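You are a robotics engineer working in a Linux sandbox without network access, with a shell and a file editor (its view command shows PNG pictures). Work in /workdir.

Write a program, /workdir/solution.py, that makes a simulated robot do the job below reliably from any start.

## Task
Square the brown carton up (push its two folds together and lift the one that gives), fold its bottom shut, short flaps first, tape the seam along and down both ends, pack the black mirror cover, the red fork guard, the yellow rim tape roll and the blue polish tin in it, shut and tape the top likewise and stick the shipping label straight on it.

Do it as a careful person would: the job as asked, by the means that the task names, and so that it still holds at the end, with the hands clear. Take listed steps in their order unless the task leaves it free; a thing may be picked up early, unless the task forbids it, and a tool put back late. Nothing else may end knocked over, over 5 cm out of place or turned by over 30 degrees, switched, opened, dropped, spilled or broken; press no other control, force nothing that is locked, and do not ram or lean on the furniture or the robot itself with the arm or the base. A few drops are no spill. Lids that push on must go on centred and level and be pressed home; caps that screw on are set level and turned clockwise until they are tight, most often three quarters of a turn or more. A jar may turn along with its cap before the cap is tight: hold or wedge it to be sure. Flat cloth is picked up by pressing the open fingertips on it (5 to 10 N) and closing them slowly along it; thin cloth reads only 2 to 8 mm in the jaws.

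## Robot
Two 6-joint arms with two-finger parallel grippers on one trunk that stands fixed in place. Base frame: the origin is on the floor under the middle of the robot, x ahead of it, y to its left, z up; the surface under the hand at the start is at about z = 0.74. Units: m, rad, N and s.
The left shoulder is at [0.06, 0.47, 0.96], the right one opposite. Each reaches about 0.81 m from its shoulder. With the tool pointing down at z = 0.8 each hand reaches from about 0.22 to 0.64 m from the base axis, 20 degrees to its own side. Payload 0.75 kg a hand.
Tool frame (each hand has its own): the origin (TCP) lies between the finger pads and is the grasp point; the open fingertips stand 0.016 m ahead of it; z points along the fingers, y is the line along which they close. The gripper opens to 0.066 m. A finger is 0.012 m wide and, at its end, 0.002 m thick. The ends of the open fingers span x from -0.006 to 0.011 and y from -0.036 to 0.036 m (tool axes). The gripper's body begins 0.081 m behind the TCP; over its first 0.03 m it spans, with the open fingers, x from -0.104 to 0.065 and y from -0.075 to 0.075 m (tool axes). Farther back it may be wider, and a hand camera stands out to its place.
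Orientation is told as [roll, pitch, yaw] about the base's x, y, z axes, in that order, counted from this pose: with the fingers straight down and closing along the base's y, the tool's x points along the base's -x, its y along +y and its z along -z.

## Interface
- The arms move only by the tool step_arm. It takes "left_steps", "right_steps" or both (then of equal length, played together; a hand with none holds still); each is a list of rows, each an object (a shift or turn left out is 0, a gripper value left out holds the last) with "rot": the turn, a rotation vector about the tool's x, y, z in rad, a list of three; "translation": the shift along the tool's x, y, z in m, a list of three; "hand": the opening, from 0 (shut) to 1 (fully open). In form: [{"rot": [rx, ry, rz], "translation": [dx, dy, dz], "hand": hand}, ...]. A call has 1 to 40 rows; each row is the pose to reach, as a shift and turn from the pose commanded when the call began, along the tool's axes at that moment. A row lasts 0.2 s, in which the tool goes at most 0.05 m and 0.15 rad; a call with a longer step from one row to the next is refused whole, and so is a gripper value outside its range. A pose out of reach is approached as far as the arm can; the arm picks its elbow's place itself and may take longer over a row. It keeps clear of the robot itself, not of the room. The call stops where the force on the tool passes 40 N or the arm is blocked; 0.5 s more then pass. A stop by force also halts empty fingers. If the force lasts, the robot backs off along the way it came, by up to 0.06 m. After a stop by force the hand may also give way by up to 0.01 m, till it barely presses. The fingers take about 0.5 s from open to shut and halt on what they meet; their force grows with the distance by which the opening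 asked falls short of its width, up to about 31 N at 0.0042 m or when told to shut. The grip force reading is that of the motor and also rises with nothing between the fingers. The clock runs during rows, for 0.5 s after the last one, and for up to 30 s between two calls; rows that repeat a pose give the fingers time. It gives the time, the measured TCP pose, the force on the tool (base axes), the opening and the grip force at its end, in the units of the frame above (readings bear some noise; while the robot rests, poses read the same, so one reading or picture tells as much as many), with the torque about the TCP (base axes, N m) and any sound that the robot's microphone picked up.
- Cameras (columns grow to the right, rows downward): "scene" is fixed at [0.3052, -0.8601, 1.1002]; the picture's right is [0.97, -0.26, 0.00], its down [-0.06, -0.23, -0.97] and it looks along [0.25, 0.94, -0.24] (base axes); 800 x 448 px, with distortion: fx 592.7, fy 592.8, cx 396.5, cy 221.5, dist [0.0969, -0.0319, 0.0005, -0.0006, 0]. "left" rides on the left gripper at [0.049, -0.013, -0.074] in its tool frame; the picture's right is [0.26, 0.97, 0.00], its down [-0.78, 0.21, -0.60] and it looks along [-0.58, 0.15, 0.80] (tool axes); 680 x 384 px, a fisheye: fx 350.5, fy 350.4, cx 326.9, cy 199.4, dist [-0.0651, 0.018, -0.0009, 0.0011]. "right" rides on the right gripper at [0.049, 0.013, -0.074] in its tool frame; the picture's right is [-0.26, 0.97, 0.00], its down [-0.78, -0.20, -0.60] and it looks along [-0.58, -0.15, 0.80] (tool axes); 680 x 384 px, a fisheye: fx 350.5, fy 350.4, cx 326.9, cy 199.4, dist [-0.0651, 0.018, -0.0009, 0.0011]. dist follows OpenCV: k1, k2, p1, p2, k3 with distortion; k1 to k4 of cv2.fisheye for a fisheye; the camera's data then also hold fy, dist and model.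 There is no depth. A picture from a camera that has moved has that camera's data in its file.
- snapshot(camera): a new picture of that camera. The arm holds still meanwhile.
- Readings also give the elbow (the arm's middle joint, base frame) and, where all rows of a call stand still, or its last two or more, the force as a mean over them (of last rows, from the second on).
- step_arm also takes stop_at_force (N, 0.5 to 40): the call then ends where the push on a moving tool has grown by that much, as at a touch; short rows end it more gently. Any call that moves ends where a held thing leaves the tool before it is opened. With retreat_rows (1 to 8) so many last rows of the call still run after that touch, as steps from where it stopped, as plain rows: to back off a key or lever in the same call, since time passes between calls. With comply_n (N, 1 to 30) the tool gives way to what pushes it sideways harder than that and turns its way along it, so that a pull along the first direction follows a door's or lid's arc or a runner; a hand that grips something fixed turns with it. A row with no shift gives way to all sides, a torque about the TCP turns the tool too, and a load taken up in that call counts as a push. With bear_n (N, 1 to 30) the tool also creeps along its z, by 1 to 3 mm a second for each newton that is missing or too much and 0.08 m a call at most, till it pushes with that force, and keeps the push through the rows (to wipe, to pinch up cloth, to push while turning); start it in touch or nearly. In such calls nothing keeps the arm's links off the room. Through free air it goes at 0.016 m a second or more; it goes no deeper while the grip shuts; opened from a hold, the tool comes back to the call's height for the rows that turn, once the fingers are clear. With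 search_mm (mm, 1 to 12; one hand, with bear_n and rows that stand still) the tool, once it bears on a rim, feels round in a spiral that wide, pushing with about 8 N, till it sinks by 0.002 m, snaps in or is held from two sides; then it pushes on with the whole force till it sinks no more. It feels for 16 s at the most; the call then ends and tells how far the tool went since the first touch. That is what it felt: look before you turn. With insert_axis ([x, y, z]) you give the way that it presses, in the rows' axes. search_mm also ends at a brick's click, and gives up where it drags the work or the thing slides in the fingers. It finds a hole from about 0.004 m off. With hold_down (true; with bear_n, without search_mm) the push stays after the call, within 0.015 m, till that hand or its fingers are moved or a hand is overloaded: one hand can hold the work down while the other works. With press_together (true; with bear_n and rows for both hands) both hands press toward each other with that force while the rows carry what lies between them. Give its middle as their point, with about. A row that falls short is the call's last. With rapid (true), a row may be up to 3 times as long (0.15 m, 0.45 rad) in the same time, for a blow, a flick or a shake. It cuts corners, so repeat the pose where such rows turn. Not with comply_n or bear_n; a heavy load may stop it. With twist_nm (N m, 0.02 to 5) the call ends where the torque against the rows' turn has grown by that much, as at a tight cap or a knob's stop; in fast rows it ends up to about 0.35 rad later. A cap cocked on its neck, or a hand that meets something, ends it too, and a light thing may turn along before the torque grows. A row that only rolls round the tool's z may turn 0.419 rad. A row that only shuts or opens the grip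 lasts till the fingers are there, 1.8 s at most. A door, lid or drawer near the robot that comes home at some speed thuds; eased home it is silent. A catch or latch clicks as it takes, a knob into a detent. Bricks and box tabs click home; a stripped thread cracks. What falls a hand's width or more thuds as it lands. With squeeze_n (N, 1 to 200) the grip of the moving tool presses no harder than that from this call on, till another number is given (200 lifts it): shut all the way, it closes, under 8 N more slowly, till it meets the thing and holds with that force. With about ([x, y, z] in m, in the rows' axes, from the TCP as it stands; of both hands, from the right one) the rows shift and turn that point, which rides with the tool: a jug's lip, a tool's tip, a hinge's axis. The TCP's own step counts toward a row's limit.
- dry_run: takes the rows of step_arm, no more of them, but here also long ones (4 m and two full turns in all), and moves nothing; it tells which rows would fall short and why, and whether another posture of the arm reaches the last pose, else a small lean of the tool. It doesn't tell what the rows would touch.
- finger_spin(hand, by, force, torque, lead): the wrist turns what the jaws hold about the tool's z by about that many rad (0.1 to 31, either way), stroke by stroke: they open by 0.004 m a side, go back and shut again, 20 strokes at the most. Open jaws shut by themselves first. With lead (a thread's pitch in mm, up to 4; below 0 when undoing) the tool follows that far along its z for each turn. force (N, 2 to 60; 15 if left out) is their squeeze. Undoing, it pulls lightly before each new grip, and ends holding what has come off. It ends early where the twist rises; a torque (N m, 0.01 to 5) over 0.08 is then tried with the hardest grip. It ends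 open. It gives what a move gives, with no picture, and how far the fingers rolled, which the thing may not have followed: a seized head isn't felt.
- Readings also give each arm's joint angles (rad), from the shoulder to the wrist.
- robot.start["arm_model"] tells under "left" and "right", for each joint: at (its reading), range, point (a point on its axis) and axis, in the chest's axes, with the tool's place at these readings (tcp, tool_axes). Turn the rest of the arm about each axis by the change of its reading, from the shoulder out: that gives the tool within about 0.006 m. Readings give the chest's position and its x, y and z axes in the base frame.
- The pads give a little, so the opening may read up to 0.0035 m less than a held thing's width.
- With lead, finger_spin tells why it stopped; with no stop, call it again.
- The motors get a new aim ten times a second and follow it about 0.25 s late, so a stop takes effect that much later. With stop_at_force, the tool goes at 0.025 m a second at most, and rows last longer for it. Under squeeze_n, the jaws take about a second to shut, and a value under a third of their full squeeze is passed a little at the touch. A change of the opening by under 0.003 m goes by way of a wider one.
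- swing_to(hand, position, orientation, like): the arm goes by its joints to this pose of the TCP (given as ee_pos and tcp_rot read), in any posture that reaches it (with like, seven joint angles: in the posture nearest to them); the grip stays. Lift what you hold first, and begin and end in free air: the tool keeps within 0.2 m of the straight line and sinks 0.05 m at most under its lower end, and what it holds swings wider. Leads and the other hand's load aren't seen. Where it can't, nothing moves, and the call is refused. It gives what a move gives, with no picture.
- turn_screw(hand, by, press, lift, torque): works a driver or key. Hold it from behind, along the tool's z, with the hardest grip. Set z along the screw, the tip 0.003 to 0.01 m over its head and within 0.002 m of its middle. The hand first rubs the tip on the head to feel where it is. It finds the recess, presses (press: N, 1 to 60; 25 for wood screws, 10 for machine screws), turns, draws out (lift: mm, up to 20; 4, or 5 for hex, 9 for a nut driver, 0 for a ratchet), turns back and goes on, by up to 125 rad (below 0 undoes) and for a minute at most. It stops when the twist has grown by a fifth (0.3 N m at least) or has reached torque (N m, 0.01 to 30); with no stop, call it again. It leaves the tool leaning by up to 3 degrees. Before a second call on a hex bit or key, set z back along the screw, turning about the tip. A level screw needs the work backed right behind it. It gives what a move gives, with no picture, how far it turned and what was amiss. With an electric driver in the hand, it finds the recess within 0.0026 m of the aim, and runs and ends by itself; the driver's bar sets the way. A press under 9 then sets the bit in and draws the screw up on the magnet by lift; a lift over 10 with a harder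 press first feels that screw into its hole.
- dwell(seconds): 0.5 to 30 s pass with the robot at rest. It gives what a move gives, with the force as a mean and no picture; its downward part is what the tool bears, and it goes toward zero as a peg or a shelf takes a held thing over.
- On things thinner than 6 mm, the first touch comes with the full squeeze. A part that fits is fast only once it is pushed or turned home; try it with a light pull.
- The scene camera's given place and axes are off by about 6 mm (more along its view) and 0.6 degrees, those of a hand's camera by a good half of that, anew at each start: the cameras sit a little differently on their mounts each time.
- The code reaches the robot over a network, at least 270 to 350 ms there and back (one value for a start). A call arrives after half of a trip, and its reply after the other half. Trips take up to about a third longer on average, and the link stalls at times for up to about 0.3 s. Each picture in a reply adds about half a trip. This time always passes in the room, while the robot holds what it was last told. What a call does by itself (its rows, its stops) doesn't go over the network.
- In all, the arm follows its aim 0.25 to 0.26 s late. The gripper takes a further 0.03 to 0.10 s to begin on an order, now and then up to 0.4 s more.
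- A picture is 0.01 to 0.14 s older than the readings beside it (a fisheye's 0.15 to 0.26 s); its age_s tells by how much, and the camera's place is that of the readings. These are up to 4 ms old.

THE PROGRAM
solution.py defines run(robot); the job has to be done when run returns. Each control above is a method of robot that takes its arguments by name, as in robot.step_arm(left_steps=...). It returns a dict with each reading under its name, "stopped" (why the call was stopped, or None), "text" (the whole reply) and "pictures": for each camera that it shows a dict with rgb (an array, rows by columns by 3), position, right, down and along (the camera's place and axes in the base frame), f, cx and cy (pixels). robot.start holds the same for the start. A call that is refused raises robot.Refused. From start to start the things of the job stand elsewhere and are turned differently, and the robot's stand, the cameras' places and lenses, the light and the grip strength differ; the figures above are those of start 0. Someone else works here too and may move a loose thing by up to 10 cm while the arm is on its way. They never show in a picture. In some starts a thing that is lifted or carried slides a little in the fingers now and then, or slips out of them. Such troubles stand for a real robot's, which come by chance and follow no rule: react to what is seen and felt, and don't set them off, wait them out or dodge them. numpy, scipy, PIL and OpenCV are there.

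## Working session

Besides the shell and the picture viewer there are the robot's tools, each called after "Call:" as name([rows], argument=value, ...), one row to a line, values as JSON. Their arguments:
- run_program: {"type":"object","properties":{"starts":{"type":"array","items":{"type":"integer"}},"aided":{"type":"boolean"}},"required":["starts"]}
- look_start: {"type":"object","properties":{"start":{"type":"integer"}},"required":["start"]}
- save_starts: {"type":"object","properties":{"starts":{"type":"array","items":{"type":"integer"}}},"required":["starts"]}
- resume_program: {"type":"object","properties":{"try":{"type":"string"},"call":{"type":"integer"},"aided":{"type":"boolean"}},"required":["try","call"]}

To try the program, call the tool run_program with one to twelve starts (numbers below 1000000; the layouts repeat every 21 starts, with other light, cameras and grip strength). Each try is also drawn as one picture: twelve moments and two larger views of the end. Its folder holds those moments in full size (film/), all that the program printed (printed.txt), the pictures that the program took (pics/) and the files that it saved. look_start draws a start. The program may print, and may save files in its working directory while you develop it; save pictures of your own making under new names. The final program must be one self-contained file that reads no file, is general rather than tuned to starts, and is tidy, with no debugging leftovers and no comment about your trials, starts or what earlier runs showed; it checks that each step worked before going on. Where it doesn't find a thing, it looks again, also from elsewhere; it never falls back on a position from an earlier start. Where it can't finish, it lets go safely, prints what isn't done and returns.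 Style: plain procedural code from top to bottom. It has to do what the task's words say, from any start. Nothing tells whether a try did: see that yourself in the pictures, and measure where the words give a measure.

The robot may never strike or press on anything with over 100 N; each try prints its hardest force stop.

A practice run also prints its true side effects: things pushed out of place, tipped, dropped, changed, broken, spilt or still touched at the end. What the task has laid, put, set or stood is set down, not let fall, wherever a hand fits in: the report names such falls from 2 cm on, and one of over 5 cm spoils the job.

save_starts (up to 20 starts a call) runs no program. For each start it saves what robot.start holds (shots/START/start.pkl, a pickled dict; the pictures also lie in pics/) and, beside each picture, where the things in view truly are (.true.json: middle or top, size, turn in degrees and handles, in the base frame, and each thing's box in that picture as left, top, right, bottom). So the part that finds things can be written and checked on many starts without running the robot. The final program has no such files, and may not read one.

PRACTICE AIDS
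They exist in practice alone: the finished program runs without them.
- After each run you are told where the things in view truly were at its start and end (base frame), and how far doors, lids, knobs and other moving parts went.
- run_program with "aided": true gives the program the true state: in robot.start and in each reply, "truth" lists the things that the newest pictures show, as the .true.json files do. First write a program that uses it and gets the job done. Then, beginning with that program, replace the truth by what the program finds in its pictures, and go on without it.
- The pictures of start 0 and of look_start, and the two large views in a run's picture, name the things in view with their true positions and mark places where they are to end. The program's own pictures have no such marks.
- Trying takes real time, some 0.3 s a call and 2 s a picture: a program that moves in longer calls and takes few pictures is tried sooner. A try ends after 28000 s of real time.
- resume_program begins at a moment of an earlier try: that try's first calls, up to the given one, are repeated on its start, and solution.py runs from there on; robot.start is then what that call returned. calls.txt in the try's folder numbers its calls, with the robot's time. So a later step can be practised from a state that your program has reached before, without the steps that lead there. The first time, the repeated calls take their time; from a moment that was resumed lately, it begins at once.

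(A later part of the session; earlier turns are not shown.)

```bash
cd /workdir && ls && wc -l src/* && cat mk && cat src/a_base.py
```

```text
__pycache__
cals.py
col.py
dev.py
ed.py
ex_lib.py
exp.py
exp_flip.py
exp_pack.py
exp_put.py
exp_right.py
exp_splay.py
exp_sq.py
exp_tape1.py
exp_tape2.py
exp_topflaps.py
exp_whole.py
fl
lay.py
lg
mk
mm.py
mont.py
old
pics
runs
scan.py
shots
sm
solution.py
src
start0
tmp
trace.py
tv.py
  373 src/a_base.py
  290 src/b_vision.py
  326 src/c_find.py
  305 src/d_steps.py
  200 src/e_tape.py
  152 src/f_pack.py
   52 src/g_run.py
   83 src/z_dev.py
 1781 total
#!/bin/bash
# ./mk [run call]
cd /workdir; cat src/[a-y]*.py src/z_dev.py > dev.py; cat dev.py trace.py exp.py > solution.py
if [ -n "$1" ]; then python3 - $1 $2 >> solution.py <<'PY'
import sys,glob
f=glob.glob('runs/%s/state_%s.pkl'%tuple(sys.argv[1:3]))
print('BASE=%s'%sys.argv[2])
if f: print('SAVED=%r'%open(f[0],'rb').read())
else: print('no saved state',file=sys.stderr)
PY
fi
python3 -m py_compile solution.py
from itertools import combinations, product
from types import SimpleNamespace

import cv2
import numpy as np
from scipy.optimize import least_squares
from scipy.spatial.transform import Rotation

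X, Y, Z = np.eye(3)
SIDE = {"left": 1, "right": -1}
TABLE, NEAR_EDGE = 0.74, 0.31            # the table's height, and how far out its near edge may lie
STAND_FRONT, STAND_TOP = 0.177, 0.833    # the plate that carries the arms and overhangs the table
LONG, SHORT = 0.105, 0.075               # half the carton's inner length and width
CARD, FLAP = 0.0035, 0.075               # the card's thickness and a flap's length
UPRIGHT, UPTURNED = 0.8425, 0.9165       # height of the carton's upper rim, on its bottom and on its open top flaps
GUN_ROLL, GUN_ROLLER, GUN_HANDLE = np.array([[0.0345, 0.0095, 0], [0.1415, -0.049, 0], [-0.089, -0.018, 0]])    # x to its nose, z along its hub
GUN_WEIGHT = 3.7
CANT = 4                                 # degrees by which the gun leans against its seat in the hand while it pulls down an end
INSET = 0.018                            # how far from the middle of its folds the hands take the flat carton
HIDDEN = -4.0                            # brightness below which a pixel stands for something that is not in view
CELL = 0.005
MAP_X, MAP_Y = np.arange(0.05, 0.85, CELL), np.arange(-0.55, 0.7, CELL)
DOWN = np.diag([-1.0, 1.0, -1.0])        # tool axes with the fingers straight down
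ROLLED = np.diag([-1.0, -1.0, 1.0])      # half a turn about the fingers
OPENING = 0.066
TIP, CAMERA_EDGE, BACK_EDGE = np.array([[0.0042, 0, 0.016], [0.0094, 0, 0.016], [-0.001, 0, 0.016]])    # the fingers' ends
HAND_BLOCKS = np.array([[[-0.012, -0.05, -0.04], [0.014, 0.05, 0.016]], [[-0.035, -0.075, -0.111], [0.035, 0.075, -0.04]],
                        [[0.035, -0.03, -0.1], [0.065, 0.03, -0.066]], [[-0.113, -0.025, -0.14], [-0.06, 0.025, -0.094]],
                        [[-0.035, -0.035, -0.23], [0.035, 0.035, -0.111]]])       # fingers, rail, camera, bracket, wrist
JOINT_RANGE = np.array([[-3.0, 3.0], [-1.78, 1.19], [0.33, 3.07], [-3.0, 3.0], [-1.8, 2.16], [-3.0, 3.0]])
FRICTION = np.radians([0.25, 0.48, 0.47, 0.12, 0.11, 0.28])     # how far each joint trails its command
STIFFNESS = np.array([66.0, 220.0, 195.0, 45.0, 80.0, 8.0])     # N m per rad
SAG = np.array([0.0, 6.8, 6.0, 2.0, 2.0, 0.0])                  # N at the tool that each joint's servo does not carry

state = SimpleNamespace()


class Trouble(Exception):
    """A step that did not work and cannot be mended."""


# ---------------------------------------------------------------- geometry

def vec(*a):
    return np.array(a, float)


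def unit(v):
    return np.asarray(v, float) / np.linalg.norm(v)


def turn(axis, degrees):
    return Rotation.from_rotvec(unit(axis) * np.radians(degrees)).as_matrix()


def rotvec(R):
    return Rotation.from_matrix(R).as_rotvec()


def from_rotvec(v):
    return Rotation.from_rotvec(v).as_matrix()


def heading(v):
    return np.degrees(np.arctan2(v[1], v[0]))


def level(degrees):
    return leaning(X, Y, degrees)


def leaning(a, b, degrees):
    """The direction a, leant toward b."""
    return a * np.cos(np.radians(degrees)) + b * np.sin(np.radians(degrees))


def wrap(degrees, period=360):
    return (degrees + period / 2) % period - period / 2


def tool_axes(along, x):
    """Tool axes with the fingers along `along` and the camera's side toward `x`."""
    z = unit(along)
    y = unit(np.cross(z, x))
    return np.column_stack([np.cross(y, z), y, z])


def inward(out, slope, down=-Z):
    """Tool axes for a hand that comes from the side `out`, sloping down, with its camera underneath."""
    return tool_axes(leaning(-out, down, slope), leaning(down, out, slope))


def between(a, b, t):
    return a[0] + (b[0] - a[0]) * t, a[1] @ from_rotvec(rotvec(a[1].T @ b[1]) * t)


def placed(point, R, target):
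    """The tool pose with axes R that has `point` (tool frame) at `target`."""
    return target - R @ point, R


def shifted(pose, by):
    return pose[0] + by, pose[1]


# ---------------------------------------------------------------- kinematics

def spin_z(a):
    return np.array([[np.cos(a), -np.sin(a), 0], [np.sin(a), np.cos(a), 0], [0, 0, 1]])


def spin_y(a):
    return np.array([[np.cos(a), 0, np.sin(a)], [0, 1, 0], [-np.sin(a), 0, np.cos(a)]])


def forward(hand, q):
    s = SIDE[hand]
    R = spin_z(-s * q[0]) @ spin_y(q[1])
    p = vec(0.06, 0.47 * s, 0.96) + R @ vec(0.0595, 0, 0.3)
    R = R @ spin_y(q[2])
    p = p + 0.3 * R[:, 2]
    R = R @ spin_z(-s * q[3]) @ spin_y(q[4]) @ spin_z(-s * q[5])
    return p + 0.1997 * R[:, 2], R


def flipped(q):
    """The same pose with the wrist bent the other way."""
    return q * vec(1, 1, 1, 1, -1, 1) + vec(0, 0, 0, np.pi, 0, np.pi)


def inverse(hand, pose, near=None):
    """Joint angles for a pose (the arm stretched where it is too far), wrist posture nearest to `near`."""
    p, R = pose
    s = SIDE[hand]
    w = p - 0.1997 * R[:, 2] - vec(0.06, 0.47 * s, 0.96)
    waist, out = np.arctan2(w[1], w[0]), np.hypot(w[0], w[1])
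    upper, crank = np.hypot(0.0595, 0.3), np.arctan2(0.0595, 0.3)
    bend = np.arccos(np.clip((w @ w - upper ** 2 - 0.09) / (0.6 * upper), -1, 1))
    shoulder = np.arctan2(out, w[2]) - np.arctan2(0.3 * np.sin(bend), upper + 0.3 * np.cos(bend)) - crank
    M = (spin_z(waist) @ spin_y(shoulder + bend + crank)).T @ R
    q = vec(-s * waist, shoulder, bend + crank, -s * np.arctan2(M[1, 2], M[0, 2]),
            np.arccos(np.clip(M[2, 2], -1, 1)), -s * np.arctan2(M[2, 1], -M[2, 0]))
    if near is None:
        return q
    options = [near + wrap(o - near, 2 * np.pi) for o in (q, flipped(q))]
    return min(options, key=lambda o: np.abs(o - near).sum())


def strain(hand, q, push):
    """How far the command must lead each joint to carry the arm and to exert this force and torque."""
    p, R = forward(hand, q)
    moved = [forward(hand, q + 1e-5 * e) for e in np.eye(6)]
    levers = np.array([[*(a - p), *(B @ R.T)[[2, 0, 1], [1, 2, 0]]] for a, B in moved]) / 1e-5
    return (levers @ push + levers[:, 2] * SAG) / STIFFNESS


def firmest(hand, pose):
    """The largest multiple of a pose's force that the soft arm exerts before the robot takes it for blocked."""
    q = inverse(hand, pose[:2])
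    return 0.045 / np.linalg.norm(forward(hand, q + strain(hand, q, wrench(pose[2])) - strain(hand, q, wrench()))[0] - pose[0])


def wrench(push=()):
    """A force, or a force and a torque, as six numbers."""
    return np.r_[push, np.zeros(6)][:6]


def joint_room(q):
    """How far the joints are from their ends; below 0 the pose is out of reach."""
    return min((q - JOINT_RANGE[:, 0]).min(), (JOINT_RANGE[:, 1] - q).min())


# ---------------------------------------------------------------- motion

def read_joints(hand):
    reply = state.reply
    pose = np.array(reply[hand + "_ee_pos"]), Rotation.from_euler("xyz", reply[hand + "_tcp_rot"]).as_matrix() @ DOWN
    return inverse(hand, pose, np.delete(np.array(reply[hand + "_joint angles"]), 2))


def where(hand):
    """The true pose of a hand."""
    return forward(hand, read_joints(hand) + state.arm[hand].offset)


def aim(hand):
    """The true pose that a hand was last sent to."""
    return forward(hand, state.arm[hand].target)


def width(hand):
    return state.reply[hand + "_width"]


def holds(hand):
    """Whether the fingers, told to shut, have something thick between them."""
    return width(hand) > 0.012 and not state.arm[hand].lost


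def lag(hand):
    """How far a hand is from where it was sent."""
    return np.linalg.norm(where(hand)[0] - aim(hand)[0])


def begin(robot):
    state.robot, state.reply, state.white, state.box = robot, robot.start, {}, None
    state.arm = {hand: SimpleNamespace(offset=np.zeros(6), mount=np.zeros(6), lost=False) for hand in SIDE}
    for hand in SIDE:
        take_stock(hand)


def take_stock(hand):
    """Take the place where the arm has come to rest as its aim and its command."""
    arm = state.arm[hand]
    arm.command = forward(hand, read_joints(hand))
    arm.target = read_joints(hand) + arm.offset
    arm.strain, arm.way, arm.push = np.zeros((3, 6))


def lead(hand, pose, push, near=None):
    """The command that brings the soft joints to a true pose, pushing with a force there."""
    arm = state.arm[hand]
    q = inverse(hand, pose, near)
    bend = strain(hand, q, push)
    arm.way = np.clip(arm.way + (q + bend - arm.target - arm.strain) / np.radians(0.12), -1, 1)
    arm.target, arm.strain, arm.push = q, bend, push
    return q + bend - arm.offset + FRICTION * arm.way


def joint_path(hand, poses, near):
    """Joint angles along a list of poses, begun in the posture nearest to `near`."""
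    path = [inverse(hand, poses[0][:2], near)]
    for a, b in zip(poses, poses[1:]):
        parts = 1 + int(np.linalg.norm(rotvec(a[1].T @ b[1])) / 0.2 + np.linalg.norm(b[0] - a[0]) / 0.06)
        for t in np.linspace(0, 1, parts + 1)[1:]:
            path.append(inverse(hand, between(a, b, t), path[-1]))
    return path


def room(hand, poses):
    """The least room that the joints have along a list of poses, and the posture to begin it in."""
    q = inverse(hand, poses[0][:2])
    paths = [joint_path(hand, poses, near) for near in (q, wrap(flipped(q), 2 * np.pi))]
    return max(((min(0.3, *map(joint_room, path)), path[0]) for path in paths), key=lambda found: found[0])


def swing(hand, *poses):
    """Go by the joints through free air to the first pose, in a posture that suits the others. Tells whether the hand got there."""
    q = lead(hand, poses[0][:2], wrench(*poses[0][2:]), room(hand, poses)[1])
    state.arm[hand].command = p, R = forward(hand, q)
    try:
        state.reply = state.robot.swing_to(hand=hand, position=p.tolist(), like=np.insert(q, 2, 0.0).tolist(),
                                           orientation=Rotation.from_matrix(R @ DOWN).as_euler("xyz").tolist())
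        if not state.reply["stopped"]:
            return True
    except state.robot.Refused:
        pass
    take_stock(hand)
    return False


def play(commands, grip, options):
    """Send commanded poses as rows. Returns False where the robot stopped short of them."""
    for first in range(0, len(next(iter(commands.values()))), 40):
        steps = {}
        for hand, poses in commands.items():
            p0, R0 = state.arm[hand].command
            opening = {"hand": grip[hand]} if hand in grip else {}
            steps[hand + "_steps"] = [dict(rot=rotvec(R0.T @ R).tolist(), translation=(R0.T @ (p - p0)).tolist(), **opening)
                                      for p, R in poses[first:first + 40]]
            state.arm[hand].command = poses[first:first + 40][-1]
        state.reply = state.robot.step_arm(**steps, **options)
        for hand in commands:
            state.arm[hand].lost = "left the tool" in state.reply["text"] or state.arm[hand].lost and hand not in grip
        if state.reply["stopped"] or "out of reach" in state.reply["text"]:
            for hand in commands:
                take_stock(hand)
            return False
    return True


def go(ways, grip=None, pace=0.03, rest=0, **options):
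    """Lead the hands side by side through lists of true poses, at `pace` metres a row.

    A pose may have a third member, the force with which the tool is to push there."""
    ways = {hand: [(*aim(hand), state.arm[hand].push)] + [(*pose[:2], wrench(*pose[2:])) for pose in way] for hand, way in ways.items()}
    commands = {hand: [] for hand in ways}
    for k in range(1, len(next(iter(ways.values())))):
        legs = {hand: way[k - 1:k + 1] for hand, way in ways.items()}
        rows = max(max((np.linalg.norm(b[0] - a[0]) + 0.002 * np.linalg.norm((b[2] - a[2])[:3])) / pace,
                       np.linalg.norm(rotvec(a[1].T @ b[1])) / min(0.11, 6 * pace)) for a, b in legs.values())
        for t in np.linspace(0, 1, max(1, int(np.ceil(rows - 1e-6))) + 1)[1:]:
            steps = {hand: (commands[hand][-1] if commands[hand] else state.arm[hand].command,
                            forward(hand, lead(hand, between(a, b, t), a[2] + (b[2] - a[2]) * t, state.arm[hand].target)))
                     for hand, (a, b) in legs.items()}
            parts = 1 + int(max(max(np.linalg.norm(b[0] - a[0]) / 0.048, np.linalg.norm(rotvec(a[1].T @ b[1])) / 0.145)
                                for a, b in steps.values()))
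            for hand, (a, b) in steps.items():
                commands[hand] += [between(a, b, (i + 1) / parts) for i in range(parts)]
    return play({hand: poses + poses[-1:] * rest for hand, poses in commands.items()}, grip or {}, options)


def move(hand, *poses, grip=None, **options):
    return go({hand: list(poses)}, None if grip is None else {hand: grip}, **options)


def set_grip(hand, opening, **options):
    return play({hand: [state.arm[hand].command]}, {hand: opening}, options)


def both(pose, *stages, **options):
    """Lead both hands through pose(side, *stage) for each stage."""
    return go({hand: [pose(s, *stage) for stage in stages] for hand, s in SIDE.items()}, **options)


def hand_points(pose):
    return pose[0] + np.array([corner for low, high in HAND_BLOCKS for corner in product(*zip(low, high))]) @ pose[1].T


def arm_points(hand, q):
    """Points on a hand and along its forearm."""
    p, R = forward(hand, q)
    wrist, forearm = p - 0.1997 * R[:, 2], spin_z(-SIDE[hand] * q[0]) @ spin_y(q[1] + q[2]) @ Z
    return np.vstack([hand_points((p, R)), np.linspace(p, wrist, 6), np.linspace(wrist, wrist - 0.3 * forearm, 8)])


def headroom(pose):
    """How far a hand is above the things on the table, the robot's stand, the leaflet and the carton."""
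    x, y, z = hand_points(pose).T
    top = np.maximum(np.where(x < 0.2, 0.85, 0.82), np.minimum(TABLE + 1.8 * (x - 0.6), 1.02) * (y > -0.13))
    if state.box:
        top = np.maximum(top, state.box.top * (np.hypot(x - state.box.at[0], y - state.box.at[1]) < 0.18))
    return (z - top).min()


def way_out(hand, pose, share):
    """Poses that lead from a pose up into free air and a share of the way to the hand's own side."""
    above = shifted(pose, Z * max(0.0, 0.015 - headroom(pose[:2])))
    return [above, shifted(above, share * (vec(0.3, 0.42 * SIDE[hand], 1.1) - above[0]))]


def plan_travel(hand, poses):
    """Ways to leave the hand's place and to enter the first pose, with a swing between them, best first."""
    other = arm_points(*[(name, arm.target) for name, arm in state.arm.items() if name != hand][0])
    plans = []
    for out, back in ((0, 0), (0.2, 0.2), (0.5, 0), (0, 0.5), (0.5, 0.5), (1, 0.5), (0.5, 1), (1, 1)):
        leave, enter = way_out(hand, aim(hand), out), way_out(hand, poses[0], back)[::-1]
        path = joint_path(hand, [aim(hand)] + leave, state.arm[hand].target)
        spare, q = room(hand, enter + list(poses))
        swung = np.linspace(path[-1], q, 14)
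        above = min(headroom(forward(hand, on_way)) for on_way in swung)
        apart = min(np.linalg.norm(arm_points(hand, on_way)[:, None] - other, axis=2).min() for on_way in swung)
        plans.append((min(above, 0) + min(apart - 0.085, 0) + min(spare, 0.03) / 4 + min(0.03, *map(joint_room, path)) / 4, leave, enter))
    return [plan[1:] for plan in sorted(plans, key=lambda plan: -round(plan[0], 3))]


def travel(hand, *poses):
    """Bring a hand through free air to the first pose, in a posture that suits the others too."""
    for leave, enter in plan_travel(hand, poses):
        if np.linalg.norm(leave[1][0] - aim(hand)[0]) > 0.002:
            move(hand, *leave, pace=0.04)
        if swing(hand, *enter, *poses):
            return np.linalg.norm(enter[0][0] - poses[0][0]) < 0.002 or move(hand, enter[1], poses[0], pace=0.04)
    raise Trouble(f"the {hand} arm finds no way")


def travel_both(pose, *stages):
    for hand, s in SIDE.items():
        travel(hand, *[pose(s, *stage) for stage in stages])


def park(hand):
    travel(hand, (vec(0.3, 0.42 * SIDE[hand], 1.04), DOWN))
```

```bash
cd /workdir && cat src/d_steps.py src/g_run.py
```

```text
# ---------------------------------------------------------------- squaring the carton

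def press_pose(s, place, lift, push=0.0):
    """A shut hand upright on the left or right half of the flat carton."""
    u = level(place[2])
    return *placed(TIP, tool_axes(-Z, np.cross(Z, u)), vec(place[0], place[1], TABLE + 2 * CARD + lift) + s * 0.11 * u), -push * Z


def slide_flat(place, goal):
    """Slide the flat carton under the fingertips to where both hands have room at its folds. Gives its place, or None."""
    for _ in range(3):
        if place is None or place[3] > 10 or (np.abs(place[:3] - goal) < (0.02, 0.02, 7)).all():
            break
        travel_both(press_pose, (place, 0.1), (place, 0), (goal, 0))
        both(press_pose, (place, 0.06), grip=dict.fromkeys(SIDE, 0))
        if both(press_pose, (place, 0.01), (place, 0, 6), pace=0.012):
            both(press_pose, *[(place[:3] + t * (goal - place[:3]), 0, 6) for t in (0.25, 0.5, 0.75, 1)], pace=0.008, rest=2)
        go({hand: [shifted(aim(hand), z * Z) for z in (0.01, 0.08)] for hand in SIDE}, pace=0.015)
        place = find_lying(goal)
    return place


def grip_line(place):
    """The place of the lying carton, moved to where the hands take it: a little nearer than the middle of its folds."""
    return place - INSET * np.r_[level(place[2] - 90)[:2], 0, 0]


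def fold_pose(s, place, angle, push, lift=0.0, gap=0.0, trim=0.0):
    """A hand against the lying carton's left or right fold, when its walls are raised by `angle`; `trim` raises the right hand alone."""
    u = level(place[2])
    foot = vec(place[0], place[1], TABLE) + u * (0.15 * np.cos(np.radians(angle)) + 0.01 * np.sin(np.radians(angle)) - 0.174)
    left = foot + 0.21 * u + Z * np.interp(angle, [15, 30], [0.004, 0.007])
    right = foot + 0.15 * leaning(-u, Z, angle) + (0.0015 + trim) * Z
    force = s * push * unit(right - left)
    if s > 0:
        force = force - Z * np.interp(angle, [2, 10, 30], [2, 1, 0]) * (lift == 0)
        return *placed(BACK_EDGE, inward(u, np.interp(angle, [20, 70], [67, 48])), left + lift * Z + gap * u / 10), force
    return *placed(BACK_EDGE, inward(-u, np.interp(angle, [20, 40], [73, 76])), right + lift * Z - gap * u), force


def give():
    """By how much the two hands have come nearer to each other than they were sent, as when they push on nothing."""
    return np.linalg.norm(aim("left")[0] - aim("right")[0]) - np.linalg.norm(where("left")[0] - where("right")[0])


def diagonal(angle):
    """How far apart the two folds are when the walls are raised by `angle`."""
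    return 2 * np.linalg.norm(LONG * X + SHORT * level(angle))


def corner_pose(s, middle, line, angle, tipped, slope, push, gap=0.0):
    """A hand at one of the two folds, the carton held between them along `line` and tipped about that."""
    out = s * level(line)
    R = inward(out, slope, turn(level(line), tipped) @ -Z)
    return *placed(BACK_EDGE, R, middle + out * (diagonal(angle) / 2 - 0.003 + gap)), -out * push


def slant(angle):
    """By how much the line through the two folds is turned from the long walls."""
    return heading(LONG * X + SHORT * level(angle))


def reach_folds(place):
    """Hold both hands just above the folds of the lying carton. Gives its place as they see it, or None."""
    for _ in range(4):
        if place is None:
            break
        line, angle = grip_line(place), place[3]
        if np.linalg.norm(aim("left")[0] - fold_pose(1, line, angle, 0, 0.04)[0]) > 0.04:
            travel_both(fold_pose, (line, angle, 0, 0.12, 0.015), (line, angle, 0), (line, max(angle, 30), 0))
        both(fold_pose, (line, angle, 0, 0.04, 0.015), grip=dict.fromkeys(SIDE, 0.75), rest=1)
        checked = fit_lying([see(hand) for hand in SIDE], place)
        if checked is not None and (np.abs(checked - place)[:2] < (0.009, 0.006)).all():
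            return place
        place = find_lying(place)
    return None


def push_folds(place, lower):
    """Push the folds together and raise the right one, its fingers `lower` than usual.

    Gives 0 where the carton is open between the hands, 1 where the fingers rode over the fold and -1 where it stayed flat."""
    line, angle, trim = grip_line(place), place[3], -lower
    went = both(fold_pose, (line, angle, 0, 0.02, 0.015), (line, angle, 0, 0, 0.015, trim + 0.001), pace=0.008)
    for stage in ((0, 0, 0.007), (2, 0, 0), (6, 0, 0)):
        went = went and both(fold_pose, (line, angle, *stage, trim), pace=0.008)
        trim -= 0.8 * np.clip(where("right")[0][2] - fold_pose(-1, line, angle, *stage, -lower)[0][2], -0.001, 0.004)
    hardest = min(16, *[firmest(hand, fold_pose(s, line, angle, 1)) for hand, s in SIDE.items()])
    raising = [(line, a, min(hardest, 4 / np.sin(np.radians(a))), 0, 0, trim) for a in (4, 8, 12, 15, 20, 30) if a > angle]
    went = went and both(fold_pose, *raising, (line, max(angle, 30), min(hardest - 2, 8)), pace=0.012, rest=1)
    missed = 1 if went and give() > 0.013 else 0 if went and give() > -0.009 else -1
    if missed < 0 and went:
        both(fold_pose, (line, 15, 6), (line, angle, 4), pace=0.012)
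    if missed:
        go({hand: [shifted(aim(hand), 0.02 * s * level(place[2]) + 0.04 * Z)] for hand, s in SIDE.items()}, pace=0.012)
    return missed


def stand_up(place, stand):
    """Lift the carton between its two folds, tip it, stand it on its top flaps and let it spring back. Tells whether the hands got through."""
    angle = max(place[3], 50)
    lifted = vec(*grip_line(place)[:2], TABLE + 0.08)
    high, low = (vec(stand[0], stand[1], TABLE + z + INSET) for z in (0.207, 0.128))
    tipping = [(high, stand[2], angle + a / 3, a, 35 - a / 6, 6 - a / 90) for a in range(0, 91, 15)]
    went = (both(corner_pose, (lifted, place[2], angle - 10, 0, 55, 7), pace=0.012)
            and both(corner_pose, *tipping, (low + 0.03 * Z, stand[2], angle + 40, 90, 20, 5), pace=0.015)
            and both(corner_pose, (low, stand[2], angle + 52, 90, 20, 4), pace=0.008, rest=8)
            and both(corner_pose, (low, stand[2], 55, 90, 20, 0), pace=0.008))
    go({hand: [shifted(aim(hand), s * 0.04 * level(stand[2]) + 0.03 * Z)] for hand, s in SIDE.items()}, pace=0.015)
    return went


def fork_pose(s, box, angle, push, gap=0.0):
    """A half open hand astride one of the standing carton's two folds, these pushed together till they are opened by `angle`."""
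    line = box.angle + 180 + slant(90 + box.skew)
    out = s * level(line - slant(angle) + angle / 2)
    inside = 0.0165 / np.tan(np.radians(angle / 2)) - CARD / np.sin(np.radians(angle / 2))
    fold = box.at - 0.05 * Z + s * level(line) * (diagonal(angle) / 2 + gap)
    return *placed(BACK_EDGE, inward(out, 30), fold - inside * out), -s * level(line) * push


def overbend(box, bend):
    """Push the standing carton's folds together past square, so that it springs back to square."""
    now = 90 + box.skew
    stages = [(box, angle, 4) for angle in np.linspace(now + 5, bend, 5)]
    travel_both(fork_pose, (box, now, 0, 0.07), *stages)
    both(fork_pose, (box, now, 0, 0.035), grip=dict.fromkeys(SIDE, 0.5))
    if both(fork_pose, (box, now, 0), *stages, pace=0.008):
        state.robot.dwell(seconds=15)
    both(fork_pose, (box, 110, 1), (box, 85, 0), (box, 85, 0, 0.02), pace=0.008)
    both(fork_pose, (box, 85, 0, 0.07))
    return refind(carton_at(*box.at[:2], box.angle + slant(now) - slant(95), UPTURNED, box.flaps, 5))


def square_up(place, flat, stand):
    """Square the carton up and stand it on its top flaps. Gives it as it stands."""
    place, box, lower = np.r_[place, 2], None, 0.0005
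    for _ in range(6):
        place = reach_folds(slide_flat(place, flat))
        if place is None:
            break
        missed = push_folds(place, lower)
        if not missed and stand_up(place, stand):
            box = find_standing(carton_at(stand[0], stand[1], stand[2] - slant(72) + 180, UPTURNED, [0] * 4, -18))
        if box:
            break
        state.box, lower = None, np.clip(lower + 0.0013 * missed, -0.002, 0.0035)
        place = find_lying(place)
    if not box:
        raise Trouble("the carton could not be opened and stood up")
    for bend in (129, 133, 133):
        box = overbend(box, bend)
        if -4 < box.skew < 16:
            return box
    raise Trouble("the carton does not stay square")


# ---------------------------------------------------------------- flaps

def pinch_pose(s, box, angle, lift=0.0):
    """A hand astride the left or right long flap, which leans out by `angle`."""
    out = s * box.n
    up = leaning(Z, out, angle)
    return box.at + out * SHORT + s * 0.04 * box.d + CARD / 2 * leaning(out, -Z, angle) + (0.0545 + lift) * up, tool_axes(-up, box.d)


def on_way_to(box, site, share):
    at = box.at[:2] + share * (site[:2] - box.at[:2])
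    return carton_at(*at, box.angle + share * wrap(site[2] - box.angle), box.at[2], box.flaps)


def turn_to(box, site):
    """Turn the empty carton to the site's heading, by its standing left flap."""
    for _ in range(3):
        if abs(wrap(site[2] - box.angle)) < 12:
            return box
        way = [pinch_pose(1, on_way_to(box, site, share), 0, 0.002) for share in np.linspace(0, 1, 5)]
        park("right")
        travel("left", pinch_pose(1, box, 0, 0.06), *way)
        move("left", pinch_pose(1, box, 0), grip=1, pace=0.02)
        set_grip("left", 0)
        move("left", *way, shifted(way[-1], -0.002 * Z), pace=0.012)
        set_grip("left", 1)
        move("left", shifted(way[-1], 0.06 * Z))
        box = refind(on_way_to(box, site, 1))
    raise Trouble("the carton could not be turned")


def splay(box, site):
    """Pinch both long flaps, bring the carton to the site and bend them out of the way."""
    for _ in range(3):
        def held(s, lift):
            return pinch_pose(s, box, np.clip(-box.flaps[2 + (s < 0)], -12, 45), lift)

        there = on_way_to(box, site, 1)
        for hand, s in SIDE.items():
            travel(hand, held(s, 0.06), held(s, 0), pinch_pose(s, there, 70))
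        both(held, (0.05,), grip=dict.fromkeys(SIDE, 1), rest=1)
        both(held, (0,), pace=0.02)
        go({hand: [aim(hand)] for hand in SIDE}, dict.fromkeys(SIDE, 0), rest=3)
        both(pinch_pose, *[(there, angle) for angle in range(10, 71, 15) if angle > -box.flaps[2:].max()], (there, 70), pace=0.012, rest=15)
        both(pinch_pose, (there, 55), (there, 40), pace=0.012)
        both(pinch_pose, (there, 40), grip=dict.fromkeys(SIDE, 0.6), rest=2)
        both(pinch_pose, (there, 40, 0.06))
        box = refind(there, [*box.flaps[:2], -38, -38])
        if box.flaps[2:].max() < -25 and np.linalg.norm(box.at[:2] - site[:2]) < 0.015:
            return box
    raise Trouble("the long flaps do not stay open")


def flap_pose(hinge, out, angle, radius, slope, push):
    """A shut hand on the outside of a flap that is folded in by `angle`."""
    face = leaning(out, Z, angle)
    edge = CAMERA_EDGE if angle > slope else BACK_EDGE
    point = hinge + (radius + CAMERA_EDGE[0] - edge[0]) * leaning(Z, -out, angle) + CARD * face
    return *placed(edge, inward(out, slope), point), -push * face


def short_flap_pose(s, box, angle, press, lift=0.0):
    """The left hand on the near short flap, from its end; the right hand on the far one, from the side."""
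    out, push = s * box.d, press * np.interp(angle, [0, 25], [1, 3])
    hinge = box.at + out * LONG + 0.02 * box.n + (lift - CARD) * Z
    if s > 0:
        return flap_pose(hinge, out, angle, 0.048, np.interp(angle, [0, 115, 140], [45, 50, 63]), push)
    R = turn(np.cross(Z, out), np.interp(angle, [0, 90, 140], [24, 12, 0])) @ inward(-box.n, np.interp(angle, [0, 75], [50, 65]))
    point = hinge + np.interp(angle, [45, 90], [0.06, 0.054]) * leaning(Z, -out, angle) + CARD * leaning(out, Z, angle)
    return *placed(CAMERA_EDGE + 0.002 * np.sign(R[:, 1] @ -out) * Y, R, point), -push * leaning(out, Z, angle)


def long_flap_pose(s, box, angle, press, lift=0.0):
    """A shut hand on a long flap. While that leans out, the hand stands steep against its edge, so as not to lift the carton."""
    out = s * box.n
    hinge = box.at + out * SHORT + lift * Z
    if angle >= 0:
        return flap_pose(hinge, out, angle, np.interp(angle, [0, 90], [0.04, 0.046]), np.interp(angle, [0, 25], [67, 45]), 4.5 * press)
    return flap_pose(hinge - FLAP * np.sin(np.radians(angle)) * out + angle / 3000 * Z, out, 0, 0.04, 67, press * np.interp(angle, [-40, 0], [1, 4]))


def fold_short_flaps(box):
    """Press the short flaps well past level and hold them there, so that they stay down. Tells whether they went."""
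    stages = [(box, angle, 1) for angle in (*range(0, 90, 15), *np.linspace(90, 143, 5))]
    go({hand: [aim(hand)] for hand in SIDE}, dict.fromkeys(SIDE, 0), rest=2)
    travel_both(short_flap_pose, (box, -17, 0, 0.05), *stages)
    went = both(short_flap_pose, (box, -15, 0), *stages, pace=0.01, rest=1) and max(map(lag, SIDE)) < 0.012
    if went:
        state.robot.dwell(seconds=30)
    both(short_flap_pose, *[(box, angle, 0) for angle in range(130, 59, -14)], (box, 60, 0, 0.06), pace=0.012)
    return went


def fold_long_flaps(box):
    """Press the long flaps flat over the short ones and hold them there. Tells whether they went."""
    stages = [(box, angle, 1) for angle in (-40, -20, *range(0, 91, 15))]
    go({hand: [aim(hand)] for hand in SIDE}, dict.fromkeys(SIDE, 0), rest=2)
    travel_both(long_flap_pose, (box, -70, 0, 0.06), *stages)
    both(long_flap_pose, (box, -70, 0))
    went = both(long_flap_pose, *stages[:5], pace=0.01, rest=1) and max(map(lag, SIDE)) < 0.015
    went = went and both(long_flap_pose, *stages[5:], pace=0.008, rest=1) and max(where(hand)[0][2] - aim(hand)[0][2] for hand in SIDE) < 0.008
    if went:
        state.robot.dwell(seconds=30)
        both(long_flap_pose, *[(box, angle, 0) for angle in (75, 60, 45)], pace=0.01)
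    both(long_flap_pose, (box, 25, 0), (box, 20, 0, 0.06), pace=0.015)
    return went


def fold_flaps(box, site):
    """Fold the short flaps and then the long ones, which stay up a little till they are taped."""
    for _ in range(3):
        if fold_short_flaps(box):
            box = refind(box, [88, 88, *box.flaps[2:]])
            if fold_long_flaps(box):
                box = refind(box, [88, 88, 52, 52])
                if box.flaps[2:].min() > 35:
                    return box
        box = splay(refind(box), site)
    raise Trouble("the flaps do not fold")


# ---------------------------------------------------------------- turning the carton over

def hug_pose(s, middle, n, turned, push, gap=0.0):
    """A hand against the middle of a long wall. The left one turns the carton, the right one is the pivot."""
    turned *= s > 0
    slope = 40 - 0.4 * turned
    R = inward(s * n, slope, turn(n, -turned) @ -Z) @ ROLLED
    edge = TIP + (CAMERA_EDGE - TIP) * np.clip(slope / 10, -1, 1)
    return *placed(edge, R, middle + s * n * (SHORT + CARD + gap)), -s * n * push + 0.4 * Z * (middle[2] > 0.9)


def turn_over(box, site):
    """Turn the carton from its top flaps onto its taped bottom."""
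    held, n = box.at - 0.0625 * Z, level(site[2] - 90)
    high, low = vec(site[0] + 0.012, site[1] + 0.025, 0.94), vec(site[0], site[1], UPRIGHT - 0.037)
    stages = [(held + 0.09 * Z, box.n, 0, 0, 0.07), (held, box.n, 0, 0, 0.02), (held, box.n, 0, 6)]
    stages += [(high, n, turned, 6) for turned in range(0, 181, 15)] + [(low + 0.02 * Z, n, 180, 6), (low, n, 180, 6)]
    travel_both(hug_pose, *stages)
    both(hug_pose, stages[1], grip={"left": 1, "right": 0})
    both(hug_pose, stages[2], pace=0.008)
    both(hug_pose, stages[3], pace=0.015)
    both(hug_pose, *stages[4:-2])
    both(hug_pose, *stages[-2:], pace=0.01, rest=1)
    both(hug_pose, (low, n, 180, 0, 0.02), (low + 0.14 * Z, n, 180, 0, 0.06), pace=0.015)
    return refind(carton_at(*site, UPRIGHT, [0] * 4))


# ---------------------------------------------------------------- the job

def choose_places(place):
    """Where to open the carton, where to stand it up, and where to fold, tape and pack it, clear of the other things."""
    free = free_table(place)
    with_hands = np.array([vec(x, y, 0) for x, y in ((0.179, 0.125), (0.2, 0), (0.179, -0.125), (-0.179, -0.125), (-0.22, -0.04), (-0.22, 0.07), (-0.179, 0.125))])
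    bent = np.array([a * LONG * X + b * SHORT * level(130) for a, b in ((1, 1), (1, -1), (-1, -1), (-1, 1))]) @ turn(Z, -slant(130)).T
    square = np.array([vec(a * LONG, b * SHORT, 0) for a, b in ((1, 1), (1, -1), (-1, -1), (-1, 1))])
    flat = roomiest(free, list(product((0.37, 0.355, 0.34, 0.385, 0.4), (0.04, 0.02, 0, 0.06, 0.08), (90, 82, 98))), with_hands, 0.02)
    stand = roomiest(free, list(product((0.36, 0.35, 0.37), (0.02, 0, -0.02, 0.04, 0.06), (90, 80, 100))), bent, 0.025)
    site = roomiest(free, list(product((0.362, 0.355, 0.37), (-0.02, -0.03, -0.01, 0), (158, 155))), square, 0.05)
    return np.array(flat), np.array(stand), np.array(site)


def let_go():
    """Lay the gun down if it is still held, and take the hands clear."""
    if state.gun_out and holds("right") and width("right") < 0.03:
        return_gun()
    for hand in SIDE:
        set_grip(hand, 1, squeeze_n=200)
    for hand in sorted(SIDE, key=lambda hand: -where(hand)[0][2]):
        try:
            park(hand)
        except Trouble as trouble:
            print(f"A hand is not parked: {trouble}.")


def run(robot):
    begin(robot)
    state.gun_home, state.gun_out = None, False
    left_to_do = ["squaring up", "folding the bottom", "taping the bottom", "packing", "folding the top", "taping the top", "labelling"]
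    try:
        place = calibrate()
        flat, stand, site = choose_places(place)
        box = square_up(place, flat, stand)
        left_to_do.pop(0)
        box = fold_flaps(splay(turn_to(box, site), site), site)
        left_to_do.pop(0)
        box = tape_seam(box)
        left_to_do.pop(0)
        box = pack(splay(turn_to(turn_over(box, site), site), site))
        left_to_do.pop(0)
        box = fold_flaps(box, site)
        left_to_do.pop(0)
        box = tape_seam(box)
        left_to_do.pop(0)
        stick_label(box)
    except (Trouble, robot.Refused) as trouble:
        print(f"Stopped: {trouble}. Not done: {', '.join(left_to_do)}.")
    let_go()
```

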